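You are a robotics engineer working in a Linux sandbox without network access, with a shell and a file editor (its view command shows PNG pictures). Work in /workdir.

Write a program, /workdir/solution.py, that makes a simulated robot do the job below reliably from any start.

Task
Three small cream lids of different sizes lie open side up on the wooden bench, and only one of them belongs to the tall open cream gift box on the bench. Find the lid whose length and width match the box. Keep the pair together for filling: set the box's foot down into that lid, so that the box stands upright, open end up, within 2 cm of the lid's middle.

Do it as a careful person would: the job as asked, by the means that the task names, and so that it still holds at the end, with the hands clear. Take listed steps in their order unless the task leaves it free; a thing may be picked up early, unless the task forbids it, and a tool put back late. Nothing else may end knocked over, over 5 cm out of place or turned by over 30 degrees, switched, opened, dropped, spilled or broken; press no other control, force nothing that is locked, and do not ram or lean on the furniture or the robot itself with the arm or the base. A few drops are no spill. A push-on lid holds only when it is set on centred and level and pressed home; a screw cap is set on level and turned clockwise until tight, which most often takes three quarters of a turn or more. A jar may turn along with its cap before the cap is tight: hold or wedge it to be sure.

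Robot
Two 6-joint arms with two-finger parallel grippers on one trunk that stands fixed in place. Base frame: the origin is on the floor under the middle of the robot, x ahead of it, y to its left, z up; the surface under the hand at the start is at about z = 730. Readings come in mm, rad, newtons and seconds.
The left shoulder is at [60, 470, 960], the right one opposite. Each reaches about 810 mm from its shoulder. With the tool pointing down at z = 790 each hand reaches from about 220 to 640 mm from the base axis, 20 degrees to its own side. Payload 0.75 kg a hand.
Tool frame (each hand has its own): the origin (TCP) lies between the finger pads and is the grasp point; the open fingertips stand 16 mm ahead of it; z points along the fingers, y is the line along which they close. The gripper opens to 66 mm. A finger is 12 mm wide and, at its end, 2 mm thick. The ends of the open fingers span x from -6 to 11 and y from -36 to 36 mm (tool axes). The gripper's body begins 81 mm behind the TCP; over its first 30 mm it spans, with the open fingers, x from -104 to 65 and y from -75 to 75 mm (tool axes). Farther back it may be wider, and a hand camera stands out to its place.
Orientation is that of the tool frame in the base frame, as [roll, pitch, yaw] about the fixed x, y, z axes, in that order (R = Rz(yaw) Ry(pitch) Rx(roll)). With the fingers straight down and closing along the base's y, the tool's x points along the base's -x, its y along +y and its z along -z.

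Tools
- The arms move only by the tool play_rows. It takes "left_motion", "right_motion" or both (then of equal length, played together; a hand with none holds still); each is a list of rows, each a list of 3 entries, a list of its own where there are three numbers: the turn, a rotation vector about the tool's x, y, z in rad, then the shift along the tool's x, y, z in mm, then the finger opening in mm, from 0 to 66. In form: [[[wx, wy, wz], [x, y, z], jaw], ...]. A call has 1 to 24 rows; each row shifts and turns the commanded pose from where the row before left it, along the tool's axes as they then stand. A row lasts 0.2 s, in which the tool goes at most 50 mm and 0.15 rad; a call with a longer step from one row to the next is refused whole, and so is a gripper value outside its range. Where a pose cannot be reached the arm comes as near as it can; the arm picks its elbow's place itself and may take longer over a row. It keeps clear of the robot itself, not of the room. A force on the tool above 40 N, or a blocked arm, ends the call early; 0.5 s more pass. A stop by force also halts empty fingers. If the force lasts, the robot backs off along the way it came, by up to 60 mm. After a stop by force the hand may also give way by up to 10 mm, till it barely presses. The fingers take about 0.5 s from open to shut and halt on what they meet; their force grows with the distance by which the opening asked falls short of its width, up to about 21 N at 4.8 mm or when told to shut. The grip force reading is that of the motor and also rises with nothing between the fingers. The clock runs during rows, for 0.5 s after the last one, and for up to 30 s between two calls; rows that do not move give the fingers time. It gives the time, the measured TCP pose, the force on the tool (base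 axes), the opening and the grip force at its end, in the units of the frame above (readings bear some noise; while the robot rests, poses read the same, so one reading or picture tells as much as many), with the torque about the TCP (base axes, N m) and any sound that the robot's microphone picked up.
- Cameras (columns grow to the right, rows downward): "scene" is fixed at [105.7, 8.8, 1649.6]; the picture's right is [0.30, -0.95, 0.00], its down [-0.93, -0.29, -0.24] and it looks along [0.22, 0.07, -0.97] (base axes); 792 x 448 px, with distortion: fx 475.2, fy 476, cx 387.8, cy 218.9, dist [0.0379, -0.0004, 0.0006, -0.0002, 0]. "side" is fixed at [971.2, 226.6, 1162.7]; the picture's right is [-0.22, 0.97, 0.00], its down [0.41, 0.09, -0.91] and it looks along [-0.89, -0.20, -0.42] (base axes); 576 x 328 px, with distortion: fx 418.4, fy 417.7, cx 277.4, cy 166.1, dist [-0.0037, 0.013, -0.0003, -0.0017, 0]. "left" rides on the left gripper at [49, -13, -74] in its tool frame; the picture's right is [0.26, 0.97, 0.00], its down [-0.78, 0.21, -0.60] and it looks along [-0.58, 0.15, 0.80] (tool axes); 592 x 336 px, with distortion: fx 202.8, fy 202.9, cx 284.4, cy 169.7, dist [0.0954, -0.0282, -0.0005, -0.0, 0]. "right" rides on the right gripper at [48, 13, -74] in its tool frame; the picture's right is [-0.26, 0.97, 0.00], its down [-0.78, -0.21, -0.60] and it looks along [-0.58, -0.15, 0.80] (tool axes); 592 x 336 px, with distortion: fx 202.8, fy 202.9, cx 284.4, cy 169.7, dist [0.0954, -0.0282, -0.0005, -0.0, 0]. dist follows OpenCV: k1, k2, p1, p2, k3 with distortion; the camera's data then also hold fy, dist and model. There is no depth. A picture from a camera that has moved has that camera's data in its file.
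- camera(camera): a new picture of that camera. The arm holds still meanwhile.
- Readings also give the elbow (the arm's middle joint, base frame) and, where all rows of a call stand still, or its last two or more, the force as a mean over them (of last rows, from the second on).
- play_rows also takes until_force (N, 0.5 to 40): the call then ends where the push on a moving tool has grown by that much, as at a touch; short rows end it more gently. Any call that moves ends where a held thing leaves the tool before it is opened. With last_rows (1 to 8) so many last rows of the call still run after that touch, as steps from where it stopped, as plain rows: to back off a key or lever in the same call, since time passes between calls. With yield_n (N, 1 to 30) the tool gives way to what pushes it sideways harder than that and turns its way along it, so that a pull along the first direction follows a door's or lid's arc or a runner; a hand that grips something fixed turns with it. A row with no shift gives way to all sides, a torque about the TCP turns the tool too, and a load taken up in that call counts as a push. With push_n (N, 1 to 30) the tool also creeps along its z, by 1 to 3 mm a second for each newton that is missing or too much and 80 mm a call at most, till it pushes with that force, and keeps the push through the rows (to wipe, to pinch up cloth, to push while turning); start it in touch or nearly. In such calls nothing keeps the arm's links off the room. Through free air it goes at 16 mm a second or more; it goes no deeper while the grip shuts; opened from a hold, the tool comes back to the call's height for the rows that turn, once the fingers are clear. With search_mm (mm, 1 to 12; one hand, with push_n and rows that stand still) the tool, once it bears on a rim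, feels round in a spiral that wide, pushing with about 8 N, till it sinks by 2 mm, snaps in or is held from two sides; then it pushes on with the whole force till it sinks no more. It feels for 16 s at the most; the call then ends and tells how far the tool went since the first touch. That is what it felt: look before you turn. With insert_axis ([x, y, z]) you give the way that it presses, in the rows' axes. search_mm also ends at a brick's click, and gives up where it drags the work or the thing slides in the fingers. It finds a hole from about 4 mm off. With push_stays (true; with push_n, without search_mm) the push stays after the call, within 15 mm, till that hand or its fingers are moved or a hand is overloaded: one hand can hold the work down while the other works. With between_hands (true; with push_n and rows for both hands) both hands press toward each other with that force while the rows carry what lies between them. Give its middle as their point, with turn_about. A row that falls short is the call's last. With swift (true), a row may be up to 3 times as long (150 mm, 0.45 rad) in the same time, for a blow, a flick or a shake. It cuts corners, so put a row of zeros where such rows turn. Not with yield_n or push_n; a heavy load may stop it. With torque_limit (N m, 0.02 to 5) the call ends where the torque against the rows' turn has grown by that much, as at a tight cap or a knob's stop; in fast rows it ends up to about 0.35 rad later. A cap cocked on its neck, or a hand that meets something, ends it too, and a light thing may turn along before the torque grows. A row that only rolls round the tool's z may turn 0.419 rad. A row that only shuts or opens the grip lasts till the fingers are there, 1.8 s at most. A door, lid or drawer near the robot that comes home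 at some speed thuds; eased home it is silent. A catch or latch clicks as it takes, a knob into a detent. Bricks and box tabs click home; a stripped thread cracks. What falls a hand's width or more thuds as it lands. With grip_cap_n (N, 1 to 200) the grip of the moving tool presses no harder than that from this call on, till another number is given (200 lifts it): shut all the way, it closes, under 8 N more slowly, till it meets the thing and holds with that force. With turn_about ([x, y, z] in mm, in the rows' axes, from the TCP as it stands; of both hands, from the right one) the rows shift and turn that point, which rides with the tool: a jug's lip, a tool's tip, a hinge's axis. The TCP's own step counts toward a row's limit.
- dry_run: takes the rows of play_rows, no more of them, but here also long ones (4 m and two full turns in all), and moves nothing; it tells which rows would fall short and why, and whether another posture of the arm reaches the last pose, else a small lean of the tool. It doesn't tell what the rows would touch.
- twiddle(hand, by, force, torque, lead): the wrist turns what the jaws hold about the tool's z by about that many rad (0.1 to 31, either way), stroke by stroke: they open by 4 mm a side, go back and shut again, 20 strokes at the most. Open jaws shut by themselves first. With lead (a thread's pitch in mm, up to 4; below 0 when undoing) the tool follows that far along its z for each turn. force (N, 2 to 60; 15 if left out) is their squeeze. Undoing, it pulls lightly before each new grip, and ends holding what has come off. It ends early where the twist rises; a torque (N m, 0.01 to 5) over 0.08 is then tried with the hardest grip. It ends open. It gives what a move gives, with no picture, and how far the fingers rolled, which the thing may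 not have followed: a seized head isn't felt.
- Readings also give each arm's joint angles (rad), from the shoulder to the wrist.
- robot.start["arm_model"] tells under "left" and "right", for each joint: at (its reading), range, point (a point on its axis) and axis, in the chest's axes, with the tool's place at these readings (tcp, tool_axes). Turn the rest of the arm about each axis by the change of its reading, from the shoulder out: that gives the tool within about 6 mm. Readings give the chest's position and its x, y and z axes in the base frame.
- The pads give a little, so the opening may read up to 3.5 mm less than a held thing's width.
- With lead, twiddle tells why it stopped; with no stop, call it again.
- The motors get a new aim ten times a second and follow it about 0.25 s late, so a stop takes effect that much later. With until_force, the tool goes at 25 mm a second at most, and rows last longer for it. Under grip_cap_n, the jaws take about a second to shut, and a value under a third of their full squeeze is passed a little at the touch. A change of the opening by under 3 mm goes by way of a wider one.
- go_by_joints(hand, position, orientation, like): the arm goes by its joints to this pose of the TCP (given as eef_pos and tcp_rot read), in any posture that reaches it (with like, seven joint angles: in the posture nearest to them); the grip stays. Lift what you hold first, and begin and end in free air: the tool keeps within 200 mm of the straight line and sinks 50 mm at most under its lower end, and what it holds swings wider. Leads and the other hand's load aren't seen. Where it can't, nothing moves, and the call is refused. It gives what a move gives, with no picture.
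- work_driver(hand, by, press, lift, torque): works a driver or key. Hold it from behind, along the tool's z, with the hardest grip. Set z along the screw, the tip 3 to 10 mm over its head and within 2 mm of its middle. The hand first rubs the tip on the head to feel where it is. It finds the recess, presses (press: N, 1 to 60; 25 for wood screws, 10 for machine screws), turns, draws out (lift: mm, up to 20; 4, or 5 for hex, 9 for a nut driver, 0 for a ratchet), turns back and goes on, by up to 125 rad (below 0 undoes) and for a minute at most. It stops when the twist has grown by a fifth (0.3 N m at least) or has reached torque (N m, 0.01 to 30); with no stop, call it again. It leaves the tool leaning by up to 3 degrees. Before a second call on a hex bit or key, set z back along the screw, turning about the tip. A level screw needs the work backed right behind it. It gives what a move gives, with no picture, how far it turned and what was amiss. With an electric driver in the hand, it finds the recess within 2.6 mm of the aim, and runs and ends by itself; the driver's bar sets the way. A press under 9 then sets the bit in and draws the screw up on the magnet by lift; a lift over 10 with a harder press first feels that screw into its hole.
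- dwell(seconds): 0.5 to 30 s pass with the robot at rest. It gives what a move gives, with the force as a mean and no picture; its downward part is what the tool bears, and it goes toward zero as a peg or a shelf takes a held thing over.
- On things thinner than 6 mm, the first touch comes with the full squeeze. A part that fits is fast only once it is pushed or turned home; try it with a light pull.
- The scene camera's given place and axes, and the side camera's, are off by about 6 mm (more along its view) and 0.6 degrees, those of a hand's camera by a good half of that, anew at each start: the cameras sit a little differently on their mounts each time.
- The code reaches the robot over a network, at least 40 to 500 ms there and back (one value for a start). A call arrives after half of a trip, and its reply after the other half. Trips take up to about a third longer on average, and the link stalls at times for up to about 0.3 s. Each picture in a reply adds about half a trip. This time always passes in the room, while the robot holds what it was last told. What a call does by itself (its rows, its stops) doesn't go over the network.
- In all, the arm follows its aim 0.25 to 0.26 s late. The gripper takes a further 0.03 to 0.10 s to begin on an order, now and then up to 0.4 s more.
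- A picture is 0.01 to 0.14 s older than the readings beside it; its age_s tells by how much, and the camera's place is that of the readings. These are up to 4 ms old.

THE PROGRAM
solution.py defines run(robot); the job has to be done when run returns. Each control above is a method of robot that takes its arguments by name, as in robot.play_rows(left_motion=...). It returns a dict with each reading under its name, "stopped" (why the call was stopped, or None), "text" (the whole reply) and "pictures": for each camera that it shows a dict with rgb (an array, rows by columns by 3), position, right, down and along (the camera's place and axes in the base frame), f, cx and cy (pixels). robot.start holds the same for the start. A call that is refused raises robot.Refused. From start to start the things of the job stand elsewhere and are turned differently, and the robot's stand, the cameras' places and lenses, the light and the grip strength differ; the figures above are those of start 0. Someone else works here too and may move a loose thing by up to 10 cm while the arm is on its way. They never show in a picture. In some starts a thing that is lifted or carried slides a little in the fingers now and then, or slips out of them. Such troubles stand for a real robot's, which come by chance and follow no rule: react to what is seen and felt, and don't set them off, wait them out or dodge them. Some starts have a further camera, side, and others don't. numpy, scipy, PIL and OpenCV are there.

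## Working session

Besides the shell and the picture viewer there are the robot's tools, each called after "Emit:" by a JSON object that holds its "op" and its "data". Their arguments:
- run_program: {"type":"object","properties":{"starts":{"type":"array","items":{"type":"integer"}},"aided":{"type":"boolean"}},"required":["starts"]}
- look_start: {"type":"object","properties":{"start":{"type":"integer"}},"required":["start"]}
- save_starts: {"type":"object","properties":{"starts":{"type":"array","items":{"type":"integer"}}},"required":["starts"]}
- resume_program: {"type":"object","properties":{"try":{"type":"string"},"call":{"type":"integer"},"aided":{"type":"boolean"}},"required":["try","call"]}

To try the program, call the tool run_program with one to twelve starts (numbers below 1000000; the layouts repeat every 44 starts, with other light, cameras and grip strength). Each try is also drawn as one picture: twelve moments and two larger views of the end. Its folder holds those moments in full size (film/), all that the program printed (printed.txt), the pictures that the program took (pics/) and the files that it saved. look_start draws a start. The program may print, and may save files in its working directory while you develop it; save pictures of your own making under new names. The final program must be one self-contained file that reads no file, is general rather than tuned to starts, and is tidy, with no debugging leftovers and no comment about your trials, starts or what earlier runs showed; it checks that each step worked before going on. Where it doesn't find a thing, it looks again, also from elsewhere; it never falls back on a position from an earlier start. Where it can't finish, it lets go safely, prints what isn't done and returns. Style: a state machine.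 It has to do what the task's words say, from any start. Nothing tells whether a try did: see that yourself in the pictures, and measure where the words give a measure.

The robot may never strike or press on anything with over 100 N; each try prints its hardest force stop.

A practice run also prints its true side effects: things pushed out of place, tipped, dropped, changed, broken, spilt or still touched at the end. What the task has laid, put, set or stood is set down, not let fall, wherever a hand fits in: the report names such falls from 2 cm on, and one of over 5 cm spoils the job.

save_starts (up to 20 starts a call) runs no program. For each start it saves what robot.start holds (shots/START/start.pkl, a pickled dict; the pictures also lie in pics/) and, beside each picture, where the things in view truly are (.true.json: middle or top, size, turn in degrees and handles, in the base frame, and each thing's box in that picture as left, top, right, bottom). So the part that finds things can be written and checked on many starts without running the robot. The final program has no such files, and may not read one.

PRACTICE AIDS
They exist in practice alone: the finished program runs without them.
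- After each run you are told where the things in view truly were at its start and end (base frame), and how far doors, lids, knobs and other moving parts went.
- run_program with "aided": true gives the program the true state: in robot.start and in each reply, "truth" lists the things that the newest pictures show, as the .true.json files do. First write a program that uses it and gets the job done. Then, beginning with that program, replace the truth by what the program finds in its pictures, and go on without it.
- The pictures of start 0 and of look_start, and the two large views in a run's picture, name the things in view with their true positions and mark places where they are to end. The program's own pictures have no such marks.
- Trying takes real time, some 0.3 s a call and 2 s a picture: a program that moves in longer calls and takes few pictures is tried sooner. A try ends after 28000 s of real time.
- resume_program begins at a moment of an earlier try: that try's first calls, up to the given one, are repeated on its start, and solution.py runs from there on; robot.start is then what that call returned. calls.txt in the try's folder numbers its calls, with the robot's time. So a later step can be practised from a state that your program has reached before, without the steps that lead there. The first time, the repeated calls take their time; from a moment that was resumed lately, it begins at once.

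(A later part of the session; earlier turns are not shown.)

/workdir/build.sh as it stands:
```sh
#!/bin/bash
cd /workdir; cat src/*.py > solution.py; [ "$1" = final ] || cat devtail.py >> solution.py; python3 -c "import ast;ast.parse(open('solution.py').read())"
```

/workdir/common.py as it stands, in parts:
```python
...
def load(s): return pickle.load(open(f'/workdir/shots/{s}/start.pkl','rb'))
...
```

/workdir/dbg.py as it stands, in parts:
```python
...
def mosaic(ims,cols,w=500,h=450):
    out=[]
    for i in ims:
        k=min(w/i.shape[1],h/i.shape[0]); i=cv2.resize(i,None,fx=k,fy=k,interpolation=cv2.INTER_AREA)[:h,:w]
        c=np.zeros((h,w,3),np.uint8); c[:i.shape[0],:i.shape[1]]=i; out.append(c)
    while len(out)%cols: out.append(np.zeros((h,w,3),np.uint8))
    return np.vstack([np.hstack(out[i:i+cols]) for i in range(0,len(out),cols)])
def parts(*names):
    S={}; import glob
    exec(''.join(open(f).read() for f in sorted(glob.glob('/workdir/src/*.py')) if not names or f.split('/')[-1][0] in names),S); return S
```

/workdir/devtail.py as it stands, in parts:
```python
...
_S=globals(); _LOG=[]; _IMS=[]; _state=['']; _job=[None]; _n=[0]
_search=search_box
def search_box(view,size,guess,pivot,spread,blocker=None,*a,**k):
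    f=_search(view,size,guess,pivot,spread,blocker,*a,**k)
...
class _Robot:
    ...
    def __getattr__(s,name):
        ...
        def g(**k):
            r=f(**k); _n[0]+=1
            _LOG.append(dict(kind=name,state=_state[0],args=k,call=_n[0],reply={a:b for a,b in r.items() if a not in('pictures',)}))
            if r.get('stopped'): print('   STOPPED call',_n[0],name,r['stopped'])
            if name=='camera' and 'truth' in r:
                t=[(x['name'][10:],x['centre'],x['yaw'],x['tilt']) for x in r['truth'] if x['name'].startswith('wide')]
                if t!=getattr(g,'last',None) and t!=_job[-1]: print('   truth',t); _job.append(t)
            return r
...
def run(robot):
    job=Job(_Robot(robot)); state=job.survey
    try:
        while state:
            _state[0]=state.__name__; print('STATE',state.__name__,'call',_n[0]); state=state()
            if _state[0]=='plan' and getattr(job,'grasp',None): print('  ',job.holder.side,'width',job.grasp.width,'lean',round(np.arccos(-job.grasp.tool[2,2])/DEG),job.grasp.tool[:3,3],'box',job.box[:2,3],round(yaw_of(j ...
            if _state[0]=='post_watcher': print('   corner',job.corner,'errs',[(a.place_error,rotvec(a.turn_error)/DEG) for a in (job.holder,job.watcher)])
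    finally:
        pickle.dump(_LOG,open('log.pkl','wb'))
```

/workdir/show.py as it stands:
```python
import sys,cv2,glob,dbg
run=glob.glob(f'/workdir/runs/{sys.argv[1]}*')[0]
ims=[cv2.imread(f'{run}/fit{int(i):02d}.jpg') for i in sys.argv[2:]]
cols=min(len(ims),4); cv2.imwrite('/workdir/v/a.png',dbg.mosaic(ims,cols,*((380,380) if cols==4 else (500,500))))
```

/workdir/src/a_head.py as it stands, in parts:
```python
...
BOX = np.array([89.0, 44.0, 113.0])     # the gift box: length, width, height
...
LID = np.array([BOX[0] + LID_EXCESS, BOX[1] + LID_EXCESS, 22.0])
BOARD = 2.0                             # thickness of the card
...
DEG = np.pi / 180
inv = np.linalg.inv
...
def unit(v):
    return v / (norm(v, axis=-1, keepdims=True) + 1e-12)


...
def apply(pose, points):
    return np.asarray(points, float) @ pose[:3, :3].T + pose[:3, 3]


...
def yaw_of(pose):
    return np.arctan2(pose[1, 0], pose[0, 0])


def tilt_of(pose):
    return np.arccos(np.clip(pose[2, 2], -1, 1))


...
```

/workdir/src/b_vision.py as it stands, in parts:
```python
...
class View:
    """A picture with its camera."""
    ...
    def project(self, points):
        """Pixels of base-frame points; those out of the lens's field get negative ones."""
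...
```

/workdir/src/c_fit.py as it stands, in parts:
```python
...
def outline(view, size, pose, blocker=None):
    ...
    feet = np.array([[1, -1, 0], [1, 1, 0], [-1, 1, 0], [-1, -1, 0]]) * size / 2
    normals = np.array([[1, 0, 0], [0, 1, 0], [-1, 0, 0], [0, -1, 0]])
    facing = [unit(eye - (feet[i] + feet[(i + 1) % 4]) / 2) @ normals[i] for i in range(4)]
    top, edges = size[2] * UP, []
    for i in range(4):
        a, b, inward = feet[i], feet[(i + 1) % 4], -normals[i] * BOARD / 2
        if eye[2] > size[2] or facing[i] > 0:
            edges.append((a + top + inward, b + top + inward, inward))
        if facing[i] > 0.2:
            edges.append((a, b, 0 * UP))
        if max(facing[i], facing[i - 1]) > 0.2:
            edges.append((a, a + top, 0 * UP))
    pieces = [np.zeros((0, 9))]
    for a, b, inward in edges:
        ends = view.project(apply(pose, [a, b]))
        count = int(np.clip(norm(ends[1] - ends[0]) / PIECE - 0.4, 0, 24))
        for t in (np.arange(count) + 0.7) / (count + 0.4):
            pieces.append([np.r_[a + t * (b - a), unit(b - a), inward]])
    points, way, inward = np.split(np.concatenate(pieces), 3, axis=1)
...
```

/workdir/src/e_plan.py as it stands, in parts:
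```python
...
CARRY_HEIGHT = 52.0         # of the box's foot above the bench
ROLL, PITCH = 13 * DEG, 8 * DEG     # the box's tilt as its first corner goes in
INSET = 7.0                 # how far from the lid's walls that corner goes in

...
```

View /workdir/v/a.png

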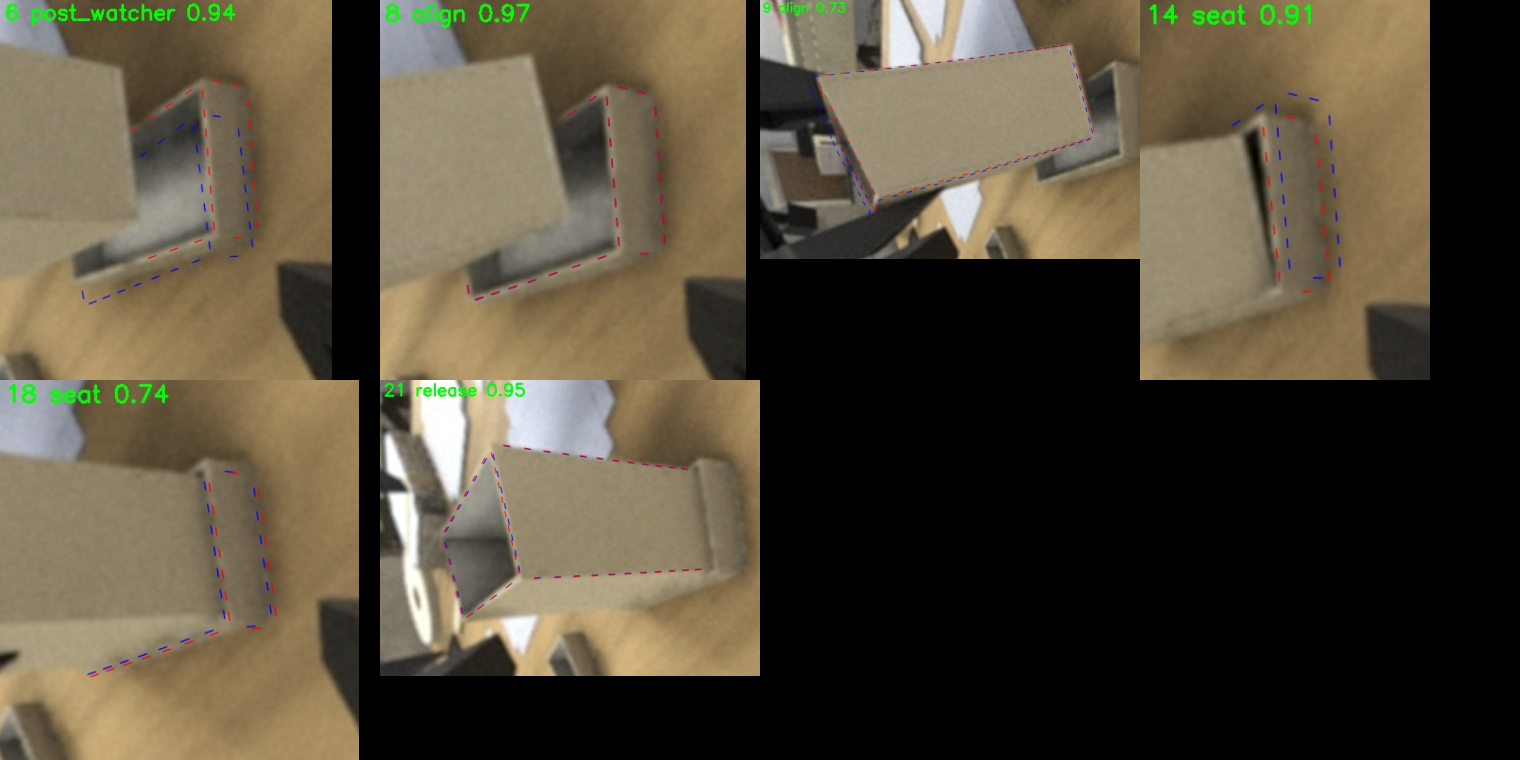

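```bash
cd /workdir; python3 - <<'E'
p='devtail.py'; s=open(p).read()
s=s.replace("""                if t!=getattr(g,'last',None) and t!=_job[-1]: print('   truth',t); _job.append(t)""","""                if t!=_job[-1]: print('   truth',*[f'{a} {b} {c} t{d};' for a,b,c,d in t]); _job.append(t)""")
s=s.replace("""    finally:
        pickle.dump(_LOG,open('log.pkl','wb'))""","""    finally:
        pickle.dump(_LOG,open('log.pkl','wb'))
        open('out.txt','w').write(''.join(_OUT))""")
s=s.replace("_search=search_box\n","""_OUT=[]; _print=print
def print(*a,**k):
    import io; b=io.StringIO(); _print(*a,file=b,**k); _OUT.append(b.getvalue())
    if not b.getvalue().startswith((' ','STATE')): _print(*a,**k)
_search=search_box
""")
open(p,'w').write(s)
p='src/c_fit.py'; s=open(p).read()
s=s.replace("""        if max(facing[i], facing[i - 1]) > 0.2:""","""        if max(facing[i], facing[i - 1]) > 0.08:""").replace("        if facing[i] > 0.2:","        if facing[i] > 0.08:")
open(p,'w').write(s)
p='src/e_plan.py'; s=open(p).read()
s=s.replace("ROLL, PITCH = 13 * DEG, 8 * DEG ","ROLL, PITCH = 15 * DEG, 8 * DEG ").replace("INSET = 7.0 ","INSET = 9.0 ")
open(p,'w').write(s)
E
./build.sh; python3 - <<'E'
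import pickle, dbg, numpy as np
S=dbg.parts(); globals().update(S)
L=[l for l in pickle.load(open('/workdir/runs/007_start1/log.pkl','rb')) if l['kind']=='fit']
print(apply(inv(L[8]['fit'][0]),L[8]['pose'][:3,3]))
L=pickle.load(open('/workdir/runs/007_start1/log.pkl','rb'))
print([l for l in L if l['kind']=='camera'][-3]['reply']['truth'][:3])
E
```

```text
[181.58063349 -56.92385567 174.23197789]
[{'name': 'wide gift box', 'centre': [459.0, 19.0, 789.0], 'size': [89.0, 44.0, 113.0], 'yaw': -71.0, 'tilt': 1, 'foot_top_z': [732.0, 846.0]}, {'name': 'wide gift box lid', 'centre': [460.0, 18.0, 741.0], 'size': [95.0, 50.0, 22.0], 'yaw': 109.0, 'tilt': 0, 'foot_top_z': [730.0, 752.0]}, {'name': 'maroon gift box lid', 'centre': [468.0, -168.0, 736.0], 'size': [131.0, 31.0, 12.0], 'yaw': -45.0, 'tilt': 0, 'foot_top_z': [730.0, 742.0]}]
```

Emit:
{"op": "run_program", "data": {"starts": [0,5,6,16], "aided": true}}

```text
start 0: the program ran to its end; ended at 90 s after 50 calls; force stops 0; side effects: none; picture: runs/008_start0/film.png
truly, at the start (base frame, mm): wide gift box middle [266.0, 66.0, 786.0], turned -45.0 degrees; wide gift box lid middle [492.0, 30.0, 741.0], turned -132.0 degrees; maroon gift box lid middle [433.0, -62.0, 736.0], turned -45.0 degrees; slim gift box lid middle [320.0, 235.0, 741.0], turned -45.0 degrees; front right blank near short wall middle [453.0, 233.0, 731.0], turned to 0.0 degrees (shut 0.0, open 90.0); front left blank near short wall middle [338.0, 348.0, 731.0], turned to 0.0 degrees (shut 0.0, open 90.0); front right blank left long wall middle [463.0, 321.0, 731.0], turned to 0.0 degrees (shut 0.0, open 90.0); front left blank right long wall middle [427.0, 356.0, 731.0], turned to 0.0 degrees (shut 0.0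, open 90.0); box blank middle [502.0, 276.0, 731.0], turned -49.0 degrees; box blank middle [382.0, 396.0, 731.0], turned -42.0 degrees; front right blank right long wall middle [541.0, 230.0, 731.0], turned to 0.0 degrees (shut 0.0, open 90.0); front left blank left long wall middle [337.0, 436.0, 731.0], turned to 0.0 degrees (shut 0.0, open 90.0); front right blank far short wall middle [551.0, 318.0, 731.0], turned to 0.0 degrees (shut 0.0, open 90.0); front left blank far short wall middle [425.0, 444.0, 731.0], turned to 0.0 degrees (shut 0.0, open 90.0); taped tray middle [605.0, 159.0, 739.0], turned -41.0 degrees; rear right blank near short wall middle [588.0, 367.0, 731.0], turned to 0.0 degrees (shut 0.0, open 90.0)
truly, at the end (base frame, mm): wide gift box middle [495.0, 31.0, 788.0], turned -129.0 degrees; wide gift box lid middle [495.0, 30.0, 741.0], turned -128.0 degrees; taped tray middle [605.0, 159.0, 739.0], turned -41.0 degrees; front right blank right long wall middle [541.0, 230.0, 731.0], turned to 0.0 degrees (shut 0.0, open 90.0); front right blank near short wall middle [453.0, 233.0, 731.0], turned to 0.0 degrees (shut 0.0, open 90.0); maroon gift box lid middle [433.0, -62.0, 736.0], turned -45.0 degrees; box blank middle [502.0, 276.0, 731.0], turned -49.0 degrees; front right blank far short wall middle [551.0, 318.0, 731.0], turned to 0.0 degrees (shut 0.0, open 90.0); maroon box lid middle [707.0, 57.0, 738.0], turned -48.0 degrees; front right blank left long wall middle [463.0, 321.0, 731.0], turned to 0.0 degrees (shut 0.0, open 90.0); taped tray middle [718.0, 258.0, 739.0], turned -51.0 degrees; rear right blank near short wall middle [588.0, 367.0, 731.0], turned to 0.0 degrees (shut 0.0, open 90.0); slim gift box lid middle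 [320.0, 235.0, 741.0], turned -45.0 degrees; front left blank right long wall middle [427.0, 356.0, 731.0], turned to 0.0 degrees (shut 0.0, open 90.0); rear right blank right long wall middle [676.0, 379.0, 731.0], turned to 0.0 degrees (shut 0.0, open 90.0); box blank middle [629.0, 417.0, 731.0], turned -39.0 degrees
truly, parts that move: front right blank near short wall turns from 0 (shut) to 90 (open) degrees: 0 at the start, 0 to 0 on the way, 0 at the end; front left blank near short wall turns from 0 (shut) to 90 (open) degrees: 0 at the start, 0 to 0 on the way, 0 at the end; front right blank left long wall turns from 0 (shut) to 90 (open) degrees: 0 at the start, 0 to 0 on the way, 0 at the end; front left blank right long wall turns from 0 (shut) to 90 (open) degrees: 0 at the start, 0 to 0 on the way, 0 at the end; front right blank right long wall turns from 0 (shut) to 90 (open) degrees: 0 at the start, 0 to 0 on the way, 0 at the end; front left blank left long wall turns from 0 (shut) to 90 (open) degrees: 0 at the start, 0 to 0 on the way, 0 at the end; front right blank far short wall turns from 0 (shut) to 90 (open) degrees: 0 at the start, 0 to 0 on the way, 0 at the end; front left blank far short wall turns from 0 (shut) to 90 (open) degrees: 0 at the start, 0 to 0 on the way, 0 at the end

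start 5: the program ran to its end; ended at 85 s after 56 calls; force stops 0; side effects: none; picture: runs/008_start5/film.png
truly, at the start (base frame, mm): wide gift box middle [494.0, -30.0, 786.0], turned -45.0 degrees; wide gift box lid middle [612.0, -199.0, 741.0], turned -34.0 degrees; maroon gift box lid middle [468.0, -168.0, 736.0], turned -45.0 degrees; slim gift box lid middle [355.0, 129.0, 741.0], turned -45.0 degrees; front left blank near short wall middle [374.0, 242.0, 731.0], turned to 0.0 degrees (shut 0.0, open 90.0); front right blank near short wall middle [488.0, 127.0, 731.0], turned to 0.0 degrees (shut 0.0, open 90.0); front left blank right long wall middle [462.0, 250.0, 731.0], turned to 0.0 degrees (shut 0.0, open 90.0); box blank middle [417.0, 290.0, 731.0], turned -42.0 degrees; front right blank left long wall middle [498.0, 215.0, 731.0], turned to 0.0 degrees (shut 0.0, open 90.0); front left blank left long wall middle [373.0, 330.0, 731.0], turned to 0.0 degrees (shut 0.0, open 90.0); box blank middle [537.0, 170.0, 731.0], turned -49.0 degrees; front right blank right long wall middle [577.0, 124.0, 731.0], turned to 0.0 degrees (shut 0.0, open 90.0); taped tray middle [640.0, 53.0, 739.0], turned -41.0 degrees
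truly, at the end (base frame, mm): wide gift box middle [619.0, -199.0, 797.0], turned -42.0 degrees; wide gift box lid middle [627.0, -205.0, 741.0], turned -41.0 degrees; taped tray middle [640.0, 53.0, 739.0], turned -41.0 degrees; maroon gift box lid middle [468.0, -168.0, 736.0], turned -45.0 degrees; front right blank right long wall middle [577.0, 124.0, 731.0], turned to 0.0 degrees (shut 0.0, open 90.0); maroon box lid middle [742.0, -49.0, 738.0], turned -48.0 degrees; front right blank near short wall middle [488.0, 127.0, 731.0], turned to 0.0 degrees (shut 0.0, open 90.0); box blank middle [537.0, 170.0, 731.0], turned -49.0 degrees; taped tray middle [753.0, 152.0, 739.0], turned -51.0 degrees; front right blank left long wall middle [498.0, 215.0, 731.0], turned to 0.0 degrees (shut 0.0, open 90.0); slim gift box lid middle [355.0, 129.0, 741.0], turned -45.0 degrees; rear right blank near short wall middle [624.0, 261.0, 731.0], turned to 0.0 degrees (shut 0.0, open 90.0); front left blank right long wall middle [462.0, 250.0, 731.0], turned to 0.0 degrees (shut 0.0, open 90.0); small packing box middle [894.0, -180.0, 765.0], turned -45.0 degrees; rear right blank right long wall middle [711.0, 273.0, 731.0], turned to 0.0 degrees (shut 0.0, open 90.0); front left blank near short wall middle [374.0, 242.0, 731.0], turned to 0.0 degrees (shut 0.0, open 90.0)
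truly, parts that move: front left blank near short wall turns from 0 (shut) to 90 (open) degrees: 0 at the start, 0 to 0 on the way, 0 at the end; front right blank near short wall turns from 0 (shut) to 90 (open) degrees: 0 at the start, 0 to 0 on the way, 0 at the end; front left blank right long wall turns from 0 (shut) to 90 (open) degrees: 0 at the start, 0 to 0 on the way, 0 at the end; front right blank left long wall turns from 0 (shut) to 90 (open) degrees: 0 at the start, 0 to 0 on the way, 0 at the end; front left blank left long wall turns from 0 (shut) to 90 (open) degrees: 0 at the start, 0 to 0 on the way, 0 at the end; front right blank right long wall turns from 0 (shut) to 90 (open) degrees: 0 at the start, 0 to 0 on the way, 0 at the end; front left blank far short wall turns from 0 (shut) to 90 (open) degrees: 0 at the start, 0 to 0 on the way, 0 at the end; top bench blank left long wall turns from 0 (shut) to 90 (open) degrees: -0 at the start, -0 to -0 on the way, -0 at the end

start 6: the program ran to its end; ended at 79 s after 45 calls; force stops 0; side effects: none; picture: runs/008_start6/film.png
truly, at the start (base frame, mm): wide gift box middle [316.0, 6.0, 786.0], turned -45.0 degrees; wide gift box lid middle [610.0, -112.0, 741.0], turned -77.0 degrees; slim gift box lid middle [320.0, 164.0, 741.0], turned -45.0 degrees; front right blank near short wall middle [453.0, 162.0, 731.0], turned to 0.0 degrees (shut 0.0, open 90.0); front left blank near short wall middle [338.0, 277.0, 731.0], turned to 0.0 degrees (shut 0.0, open 90.0); box blank middle [502.0, 205.0, 731.0], turned -49.0 degrees; front right blank left long wall middle [463.0, 250.0, 731.0], turned to 0.0 degrees (shut 0.0, open 90.0); maroon gift box lid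 middle [433.0, -133.0, 736.0], turned -45.0 degrees; front left blank right long wall middle [427.0, 285.0, 731.0], turned to 0.0 degrees (shut 0.0, open 90.0); front right blank right long wall middle [541.0, 160.0, 731.0], turned to 0.0 degrees (shut 0.0, open 90.0); box blank middle [382.0, 325.0, 731.0], turned -42.0 degrees; taped tray middle [605.0, 88.0, 739.0], turned -41.0 degrees; front right blank far short wall middle [551.0, 248.0, 731.0], turned to 0.0 degrees (shut 0.0, open 90.0); front left blank left long wall middle [337.0, 365.0, 731.0], turned to 0.0 degrees (shut 0.0, open 90.0); front left blank far short wall middle [425.0, 374.0, 731.0], turned to 0.0 degrees (shut 0.0, open 90.0); rear right blank near short wall middle [588.0, 296.0, 731.0], turned to 0.0 degrees (shut 0.0, open 90.0)
truly, at the end (base frame, mm): wide gift box middle [606.0, -109.0, 788.0], turned -76.0 degrees; wide gift box lid middle [606.0, -109.0, 741.0], turned -76.0 degrees; taped tray middle [605.0, 88.0, 739.0], turned -41.0 degrees; front right blank right long wall middle [541.0, 160.0, 731.0], turned to 0.0 degrees (shut 0.0, open 90.0); maroon box lid middle [707.0, -14.0, 738.0], turned -48.0 degrees; front right blank near short wall middle [453.0, 162.0, 731.0], turned to 0.0 degrees (shut 0.0, open 90.0); box blank middle [502.0, 205.0, 731.0], turned -49.0 degrees; maroon gift box lid middle [433.0, -133.0, 736.0], turned -45.0 degrees; front right blank far short wall middle [551.0, 248.0, 731.0], turned to 0.0 degrees (shut 0.0, open 90.0); taped tray middle [718.0, 187.0, 739.0], turned -51.0 degrees; front right blank left long wall middle [463.0, 250.0, 731.0], turned to 0.0 degrees (shut 0.0, open 90.0); small packing box middle [859.0, -145.0, 765.0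], turned -45.0 degrees; slim gift box lid middle [320.0, 164.0, 741.0], turned -45.0 degrees; rear right blank near short wall middle [588.0, 296.0, 731.0], turned to 0.0 degrees (shut 0.0, open 90.0); front left blank right long wall middle [427.0, 285.0, 731.0], turned to 0.0 degrees (shut 0.0, open 90.0); rear right blank right long wall middle [676.0, 309.0, 731.0], turned to 0.0 degrees (shut 0.0, open 90.0)
truly, parts that move: front right blank near short wall turns from 0 (shut) to 90 (open) degrees: 0 at the start, 0 to 0 on the way, 0 at the end; front left blank near short wall turns from 0 (shut) to 90 (open) degrees: 0 at the start, 0 to 0 on the way, 0 at the end; front right blank left long wall turns from 0 (shut) to 90 (open) degrees: 0 at the start, 0 to 0 on the way, 0 at the end; front left blank right long wall turns from 0 (shut) to 90 (open) degrees: 0 at the start, 0 to 0 on the way, 0 at the end; front right blank right long wall turns from 0 (shut) to 90 (open) degrees: 0 at the start, 0 to 0 on the way, 0 at the end; front right blank far short wall turns from 0 (shut) to 90 (open) degrees: 0 at the start, 0 to 0 on the way, 0 at the end; front left blank left long wall turns from 0 (shut) to 90 (open) degrees: 0 at the start, 0 to 0 on the way, 0 at the end; front left blank far short wall turns from 0 (shut) to 90 (open) degrees: 0 at the start, 0 to 0 on the way, 0 at the end

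start 16: the program ran to its end; ended at 83 s after 48 calls; force stops 0; side effects: none; picture: runs/008_start16/film.png
truly, at the start (base frame, mm): wide gift box middle [349.0, -30.0, 786.0], turned -45.0 degrees; wide gift box lid middle [629.0, -52.0, 741.0], turned -179.0 degrees; maroon gift box lid middle [504.0, -133.0, 736.0], turned -45.0 degrees; slim gift box lid middle [391.0, 164.0, 741.0], turned -45.0 degrees; front left blank near short wall middle [409.0, 277.0, 731.0], turned to 0.0 degrees (shut 0.0, open 90.0); front right blank near short wall middle [524.0, 162.0, 731.0], turned to 0.0 degrees (shut 0.0, open 90.0); front left blank right long wall middle [497.0, 285.0, 731.0], turned to 0.0 degrees (shut 0.0, open 90.0); box blank middle [453.0, 325.0, 731.0], turned -42.0 degrees
truly, at the end (base frame, mm): wide gift box middle [624.0, -56.0, 788.0], turned 6.0 degrees; wide gift box lid middle [624.0, -56.0, 741.0], turned -175.0 degrees; front right blank right long wall middle [612.0, 160.0, 731.0], turned to 0.0 degrees (shut 0.0, open 90.0); taped tray middle [675.0, 88.0, 739.0], turned -41.0 degrees; front right blank near short wall middle [524.0, 162.0, 731.0], turned to 0.0 degrees (shut 0.0, open 90.0); box blank middle [573.0, 205.0, 731.0], turned -49.0 degrees; maroon gift box lid middle [504.0, -133.0, 736.0], turned -45.0 degrees; front right blank far short wall middle [622.0, 248.0, 731.0], turned to 0.0 degrees (shut 0.0, open 90.0); front right blank left long wall middle [533.0, 250.0, 731.0], turned to 0.0 degrees (shut 0.0, open 90.0); maroon box lid middle [778.0, -14.0, 738.0], turned -48.0 degrees; rear right blank near short wall middle [659.0, 296.0, 731.0], turned to 0.0 degrees (shut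 0.0, open 90.0); taped tray middle [788.0, 187.0, 739.0], turned -51.0 degrees; front left blank right long wall middle [497.0, 285.0, 731.0], turned to 0.0 degrees (shut 0.0, open 90.0); slim gift box lid middle [391.0, 164.0, 741.0], turned -45.0 degrees; rear right blank right long wall middle [747.0, 309.0, 731.0], turned to 0.0 degrees (shut 0.0, open 90.0); front left blank near short wall middle [409.0, 277.0, 731.0], turned to 0.0 degrees (shut 0.0, open 90.0)
truly, parts that move: front left blank near short wall turns from 0 (shut) to 90 (open) degrees: 0 at the start, 0 to 0 on the way, 0 at the end; front right blank near short wall turns from 0 (shut) to 90 (open) degrees: 0 at the start, 0 to 0 on the way, 0 at the end; front left blank right long wall turns from 0 (shut) to 90 (open) degrees: 0 at the start, 0 to 0 on the way, 0 at the end; front left blank left long wall turns from 0 (shut) to 90 (open) degrees: 0 at the start, 0 to 0 on the way, 0 at the end; front left blank far short wall turns from 0 (shut) to 90 (open) degrees: 0 at the start, 0 to 0 on the way, 0 at the end; top bench blank near short wall turns from 0 (shut) to 90 (open) degrees: -0 at the start, -0 to -0 on the way, -0 at the end; middle bench blank near short wall turns from 0 (shut) to 90 (open) degrees: 0 at the start, 0 to 0 on the way, 0 at the end; top bench blank left long wall turns from 0 (shut) to 90 (open) degrees: -0 at the start, -0 to -0 on the way, -0 at the end
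```

```bash
cd /workdir; cat > ev.py <<'E'
# re-fit logged watcher pictures with the current code and compare with truth
import pickle, dbg, sys, glob, numpy as np
S=dbg.parts(); globals().update(S)
np.set_printoptions(precision=1,suppress=True,linewidth=200)
def mkview(l):
    v=View.__new__(View); v.__dict__.update(l['view']); v.rgb=l['rgb'].astype(np.float32)+15; v.pose=l['pose'].copy(); return v
def pairs(run):
    L=pickle.load(open(run+'/log.pkl','rb')); tr={l['call']:l['reply'].get('truth') for l in L if l['kind']=='camera'}
    F=[l for l in L if l['kind']=='fit']
    for i,(a,b) in enumerate(zip(F,F[1:])):
        if a['call']==b['call'] and a['args'][0][2]<50<b['args'][0][2] and tr.get(a['call']):
            T={t['name']:t for t in tr[a['call']]}
            if 'wide gift box' in T and 'wide gift box lid' in T: yield i,a,b,T['wide gift box'],T['wide gift box lid']
if __name__=='__main__':
  for run in sorted(sum([glob.glob(f'runs/{a}*') for a in sys.argv[1:]],[])):
    print(run)
    for i,a,b,tb,tl in pairs(run):
        lid=b['args'][4][0]; box=b['fit'][0]
        est=apply(box,(0,0,56.5))-apply(lid,(0,0,11)); true=np.array(tb['centre'])-tl['centre']
        eye=b['pose'][:3,3]; s=unit(apply(lid,(0,0,40))-eye); e=est-true
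        dy=((yaw_of(box)-yaw_of(lid))/DEG-(tb['yaw']-tl['yaw'])+90)%180-90
        print(f"  #{i} {b['state'][:6]:6} sup {a['fit'][1]:.2f}/{a['fit'][2]:.0f} {b['fit'][1]:.2f}/{b['fit'][2]:.0f} err",e,f'along {e@s:.1f} tilt {tilt_of(box)/DEG:.1f}/{tb["tilt"]} dyaw {dy:.1f} foot {tb["foot_top_z"][0]-730:.0f} lid',tl['centre'],tl['tilt'], 'eye %s'%apply(inv(lid),eye).round() if i<8 else '')
E
python3 ev.py 007 008
```

```text
runs/007_start1
  #6 post_w sup 0.94/23 0.75/47 err [-2.6  0.4 -0.1] along 0.4 tilt 1.9/1 dyaw 2.3 foot 55 lid [478.0, 10.0, 741.0] 0 eye [182. -58. 174.]
  #8 align  sup 0.97/27 0.73/54 err [-2.3 -0.2 -0.9] along 0.3 tilt 14.8/14 dyaw 1.7 foot 31 lid [478.0, 10.0, 741.0] 0 
  #10 align  sup 0.97/27 0.74/53 err [-2.5  0.2 -0.7] along 0.6 tilt 15.3/15 dyaw 1.8 foot 31 lid [478.0, 10.0, 741.0] 0 
  #12 enter  sup 0.82/21 0.73/47 err [-0.6 -0.4 -0.9] along 0.2 tilt 15.3/14 dyaw -0.1 foot 19 lid [478.0, 10.0, 741.0] 0 
  #14 seat   sup 0.91/15 0.72/40 err [ 1.3 -0.8 -0.3] along -0.5 tilt 11.6/11 dyaw -2.5 foot 14 lid [473.0, 15.0, 741.0] 0 
  #16 seat   sup 0.80/14 0.84/37 err [ 3.   5.2 -2.1] along 5.2 tilt 1.6/1 dyaw -1.9 foot 2 lid [460.0, 18.0, 741.0] 0 
  #18 seat   sup 0.74/16 0.88/40 err [ 3.   4.5 -1.7] along 4.4 tilt 0.5/0 dyaw -0.4 foot 2 lid [460.0, 16.0, 741.0] 0 
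  #20 releas sup 0.82/18 0.95/44 err [ 3.5  2.7 -0.6] along 2.3 tilt 0.6/0 dyaw -0.9 foot 2 lid [460.0, 16.0, 741.0] 0 
runs/008_start0
  #6 post_w sup 0.94/28 0.71/42 err [-0.9 -2.8 -2. ] along 3.6 tilt 3.0/3 dyaw -0.9 foot 45 lid [492.0, 30.0, 741.0] 0 eye [177.  99. 172.]
  #8 align  sup 0.94/28 0.85/49 err [-1.4 -3.8 -2.5] along 4.7 tilt 17.3/17 dyaw -1.0 foot 40 lid [492.0, 30.0, 741.0] 0 
  #10 align  sup 0.81/21 0.85/49 err [-1.3 -3.7 -0.3] along 3.5 tilt 15.6/17 dyaw -0.8 foot 26 lid [492.0, 30.0, 741.0] 0 
  #12 align  sup 0.77/20 0.82/50 err [-1.1 -4.4 -0.4] along 4.0 tilt 16.2/18 dyaw -0.8 foot 24 lid [492.0, 30.0, 741.0] 0 
  #14 align  sup 0.79/21 0.80/51 err [-1.  -3.9 -0.2] along 3.5 tilt 16.6/18 dyaw -1.1 foot 26 lid [492.0, 30.0, 741.0] 0 
  #16 enter  sup 0.68/16 0.87/50 err [-1.6 -2.4 -1.3] along 3.0 tilt 18.3/18 dyaw -1.6 foot 20 lid [492.0, 30.0, 741.0] 0 
  #18 seat   sup 0.91/25 0.83/40 err [-2.8  8.7  1.1] along -7.2 tilt 13.9/14 dyaw -4.1 foot 15 lid [492.0, 28.0, 741.0] 0 
  #20 seat   sup 0.41/6 0.85/35 err [  3.2 -19.9  -1.9] along 16.8 tilt 2.0/3 dyaw 4.7 foot 2 lid [496.0, 13.0, 741.0] 0 
  #22 seat   sup 0.78/20 0.84/35 err [-1.5 -5.1 -1.9] along 5.5 tilt 0.7/1 dyaw -0.3 foot 2 lid [495.0, 30.0, 741.0] 0 
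  #24 releas sup 0.87/23 0.89/46 err [-2.  -3.9 -1.1] along 4.2 tilt 0.5/0 dyaw 0.2 foot 2 lid [495.0, 30.0, 741.0] 0 
runs/008_start16
  #6 post_w sup 0.89/27 0.98/39 err [-0.2 -3.4 -0.7] along 3.3 tilt 7.8/7 dyaw -1.0 foot 46 lid [629.0, -52.0, 741.0] 0 eye [-37. 237. 156.]
  #8 align  sup 0.82/23 0.93/39 err [-0.3 -3.6 -1. ] along 3.6 tilt 16.8/15 dyaw 0.0 foot 41 lid [629.0, -52.0, 741.0] 0 
  #10 align  sup 0.79/17 0.95/35 err [ 0.1 -5.  -0.8] along 4.8 tilt 17.6/16 dyaw -0.3 foot 34 lid [629.0, -52.0, 741.0] 0 
  #12 enter  sup 0.70/14 0.98/32 err [-0.1 -5.3 -1.6] along 5.4 tilt 17.6/16 dyaw -0.1 foot 19 lid [629.0, -52.0, 741.0] 0 
  #14 seat   sup 0.80/13 0.95/29 err [-0.  -3.3 -1.2] along 3.5 tilt 12.4/11 dyaw 0.8 foot 12 lid [624.0, -53.0, 741.0] 0 
  #16 seat   sup 0.76/12 0.79/24 err [-1.6 -3.8  0.3] along 3.2 tilt 1.7/1 dyaw -3.0 foot 2 lid [620.0, -59.0, 741.0] 0 
  #18 seat   sup 0.71/13 0.88/23 err [-0.4 -4.6 -1.1] along 4.6 tilt 0.7/2 dyaw -0.9 foot 2 lid [624.0, -56.0, 741.0] 1 
  #20 releas sup 0.93/15 0.96/35 err [-2.2 -3.4 -0.1] along 2.8 tilt 2.2/0 dyaw -2.4 foot 2 lid [624.0, -56.0, 741.0] 0 
runs/008_start5
  #6 post_w sup 0.84/22 0.89/41 err [ 1.1 -5.1 -1.9] along 5.5 tilt 1.6/1 dyaw 0.1 foot 55 lid [612.0, -199.0, 741.0] 0 eye [-175.  187.  146.]
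  #8 align  sup 0.77/25 0.81/42 err [ 0.8 -5.3 -2.5] along 5.9 tilt 17.2/17 dyaw 0.4 foot 38 lid [612.0, -199.0, 741.0] 0 
  #10 align  sup 0.73/17 0.74/37 err [ 0.8 -6.1  0.8] along 5.3 tilt 17.2/16 dyaw 0.2 foot 29 lid [612.0, -199.0, 741.0] 0 
  #12 align  sup 0.70/16 0.76/38 err [ 0.9 -6.7  0.4] along 6.1 tilt 16.8/16 dyaw -0.4 foot 25 lid [612.0, -199.0, 741.0] 0 
  #14 align  sup 0.72/16 0.77/38 err [ 1.1 -6.9  0.1] along 6.5 tilt 16.8/16 dyaw 0.3 foot 25 lid [612.0, -199.0, 741.0] 0 
  #16 enter  sup 0.70/15 0.82/36 err [ 1.  -4.8 -7.9] along 7.5 tilt 18.5/16 dyaw 2.2 foot 22 lid [612.0, -199.0, 741.0] 0 
  #18 seat   sup 0.82/18 0.80/32 err [-0.4 -3.9 -9.5] along 7.1 tilt 13.4/11 dyaw 0.0 foot 22 lid [611.0, -200.0, 741.0] 0 
  #20 seat   sup 0.31/3 0.77/32 err [  3.3 -10.    7.7] along 6.7 tilt 3.1/4 dyaw -0.1 foot 16 lid [615.0, -204.0, 748.0] 9 
  #22 seat   sup 0.76/9 0.79/24 err [  4.7 -11.7  -0.4] along 11.6 tilt 8.3/13 dyaw -0.9 foot 2 lid [623.0, -203.0, 741.0] 0 
  #24 releas sup 0.73/7 0.83/34 err [ 6.8 -1.1 -4.7] along 3.7 tilt 11.4/13 dyaw 1.9 foot 2 lid [627.0, -205.0, 741.0] 0 
runs/008_start6
  #6 post_w sup 0.77/32 0.89/62 err [-0.9  0.2  0.3] along -0.8 tilt 1.6/1 dyaw -0.6 foot 54 lid [610.0, -112.0, 741.0] 0 eye [177.  95. 186.]
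  #8 align  sup 0.94/31 0.81/47 err [-2.2  1.2  1.3] along -2.7 tilt 16.4/16 dyaw -0.4 foot 33 lid [610.0, -112.0, 741.0] 0 
  #10 align  sup 0.96/30 0.81/45 err [-1.5  1.4  1.2] along -2.4 tilt 16.8/16 dyaw 0.1 foot 28 lid [610.0, -112.0, 741.0] 0 
  #12 enter  sup 0.96/28 0.77/37 err [-1.4  1.3  2.2] along -2.8 tilt 17.1/16 dyaw 0.1 foot 16 lid [610.0, -112.0, 741.0] 0 
  #14 seat   sup 0.67/8 0.89/36 err [ 1.2 -1.7  2.4] along 0.2 tilt 14.9/13 dyaw 0.4 foot 11 lid [607.0, -112.0, 743.0] 4 
  #16 seat   sup 0.00/0 0.71/47 err [-9.8  4.2  0.5] along -8.0 tilt 0.7/0 dyaw -1.9 foot 2 lid [598.0, -108.0, 741.0] 0 
  #18 seat   sup 0.00/0 0.90/42 err [-0.6  2.3 -0.1] along -1.7 tilt 0.8/0 dyaw 0.1 foot 2 lid [606.0, -109.0, 741.0] 0 
  #20 releas sup 0.56/19 0.92/43 err [ 2.2 -4.5  0.3] along 3.7 tilt 0.9/0 dyaw 1.0 foot 2 lid [606.0, -109.0, 741.0] 0 
```

```bash
cd /workdir; cat > zoom.py <<'E'
from ev import *
def wire(v,size,pose,im,lo,k,col,inner=True):
    c=np.array([[1,-1],[1,1],[-1,1],[-1,-1]])
    P=[np.c_[c*size[:2]/2,np.zeros(4)],np.c_[c*size[:2]/2,np.full(4,size[2])]]+([np.c_[c*(size[:2]/2-BOARD),np.full(4,size[2])]] if inner else [])
    for p in np.concatenate(P):
        q=(v.project(apply(pose,p))-lo+0.5)*k-0.5
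        cv2.circle(im,tuple(np.round(q*16).astype(int)),24,col,-1,cv2.LINE_AA,4)
ims=[]
for run,n in (('008_start5',6),('008_start0',6),('008_start6',6),('008_start16',6)):
    for i,a,b,tb,tl in pairs('runs/'+run):
        if i!=n: continue
        v=mkview(b); lid=b['args'][4][0]
        p=v.project(apply(lid,(0,0,18))); lo=(p-(48,40)).astype(int); k=8
        im=cv2.resize(b['rgb'][lo[1]:lo[1]+80,lo[0]:lo[0]+96,::-1].copy(),None,fx=k,fy=k,interpolation=cv2.INTER_CUBIC)
        im=(im*1.3).clip(0,255).astype(np.uint8)
        wire(v,LID,lid,im,lo,k,(0,0,255)); wire(v,BOX,b['fit'][0],im,lo,k,(255,0,0)); ims.append(im)
cv2.imwrite('v/a.png',dbg.mosaic(ims,2,768,640))
E
python3 zoom.py
```

```text
(no output)
```

View /workdir/v/a.png

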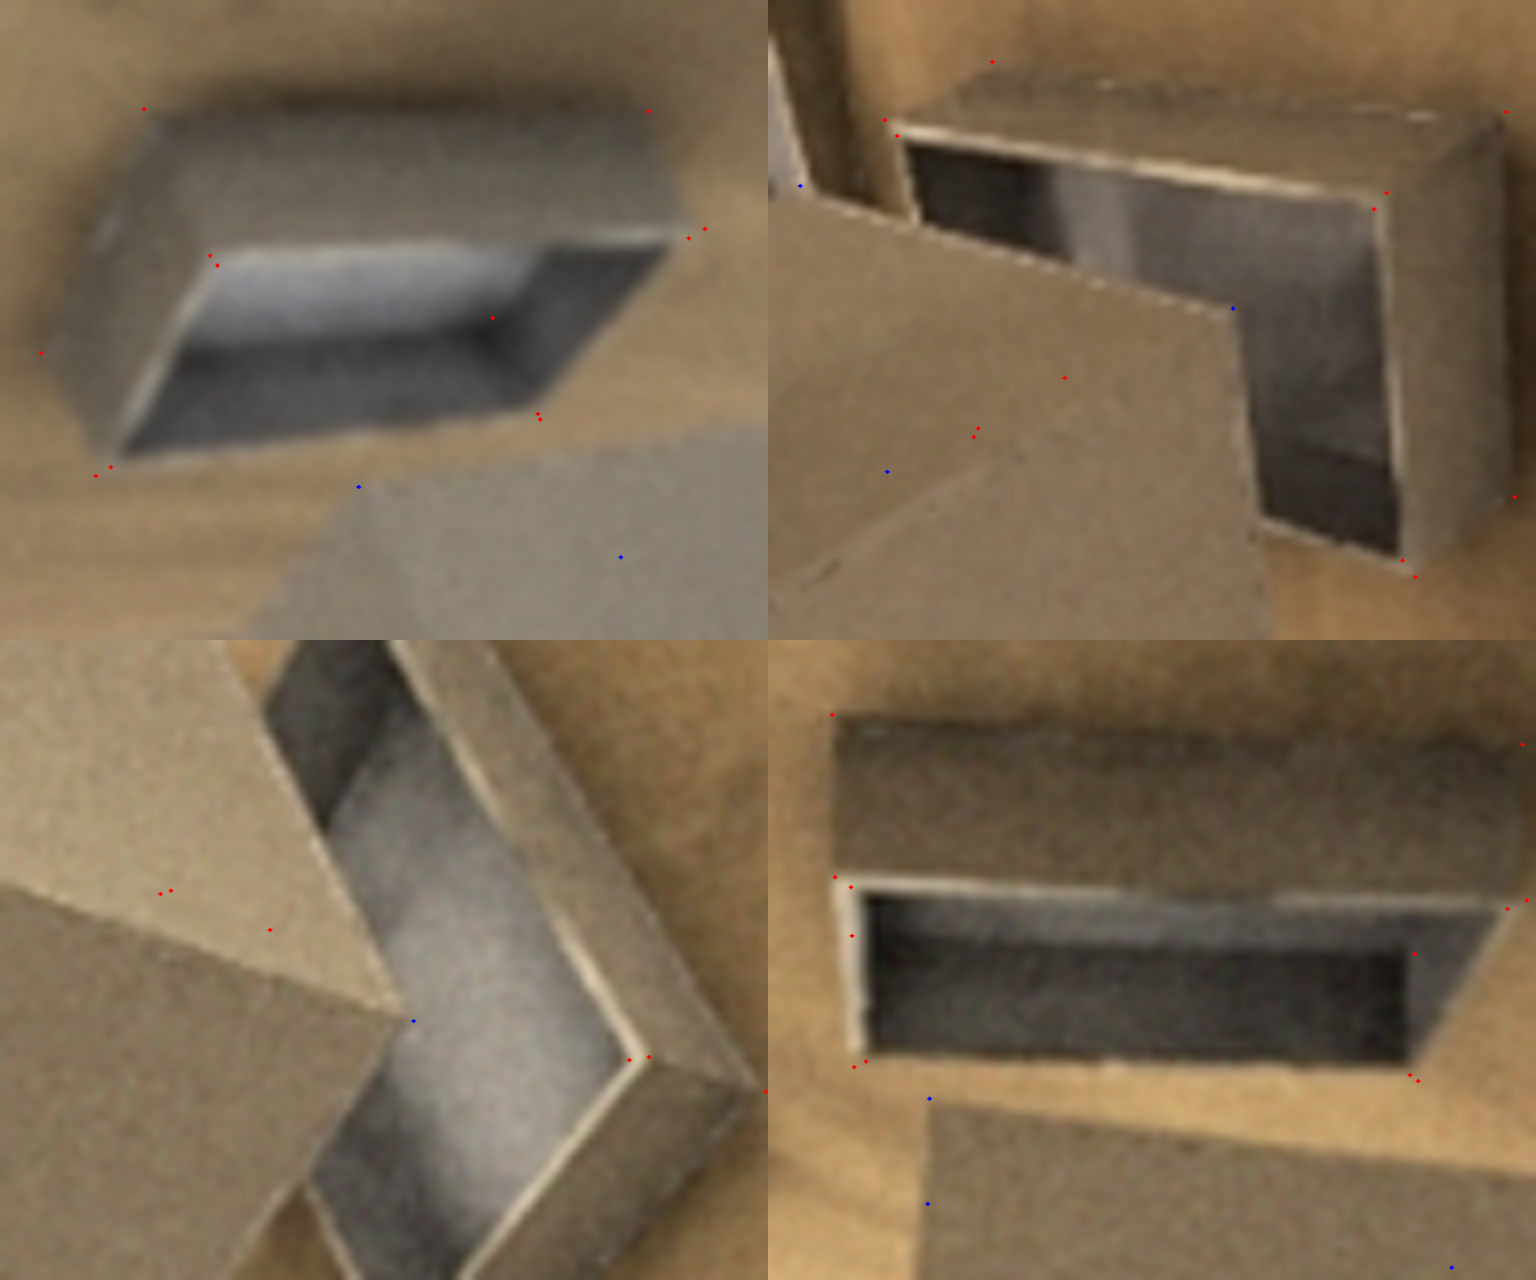

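```bash
cd /workdir; python3 show.py 008_start5 15 17 19 21 23 25; grep -A12 "STATE enter" runs/008_start5/out.txt | cut -c1-210
```

```text
STATE enter call 44
   truth box [611.0, -199.0, 818.0] -35.0 t16; box lid [612.0, -199.0, 741.0] -34.0 t0;
   fit#16 lid sup 0.70 n 15 d [ 0.4  1.6 -0.2] [-0.   0.1 -1.2]
   fit#17 box sup 0.82 n 36 d [-0.3  4.4 -7.3] [1.4 0.3 0.1]
  call 46 rel [-5.7 11.8 26.5] [16.3  8.8  1.2] corner z [25.8 13.6 39.4 27.2] lid [ 617.1 -196.2] -36.5 aim-read [-3.1 -0.1 -8.2] F [4.1, 0.8, 4.7]
STATE seat call 46
   truth box [611.0, -214.0, 816.0] -36.0 t11; box lid [611.0, -200.0, 741.0] -35.0 t0;
   fit#18 lid sup 0.82 n 18 d [-0.3 -2.  -0.1] [-0.  -0.1  0.7]
   fit#19 box sup 0.80 n 32 d [ 0.3 -1.5 -1.7] [-0.3  0.  -0.2]
  call 48 rel [ 2.8 -3.8 21.5] [11.   7.8 -1. ] corner z [19.6 11.3 31.7 23.4] lid [ 616.8 -198.2] -35.8 aim-read [ 0.2  1.  -2.9] F [-16.5, -7.2, 1.5]
   truth box [615.0, -204.0, 805.0] -35.0 t4; box lid [615.0, -204.0, 748.0] -35.0 t9;
   fit#20 lid sup 0.31 n 3 d [ 2.9 -5.3  0.1] [ 0.   0.  -0.9]
   fit#21 box sup 0.77 n 32 d [ 3.7 -4.1 13.6] [ 0.1 -1.9 -0.6]
```

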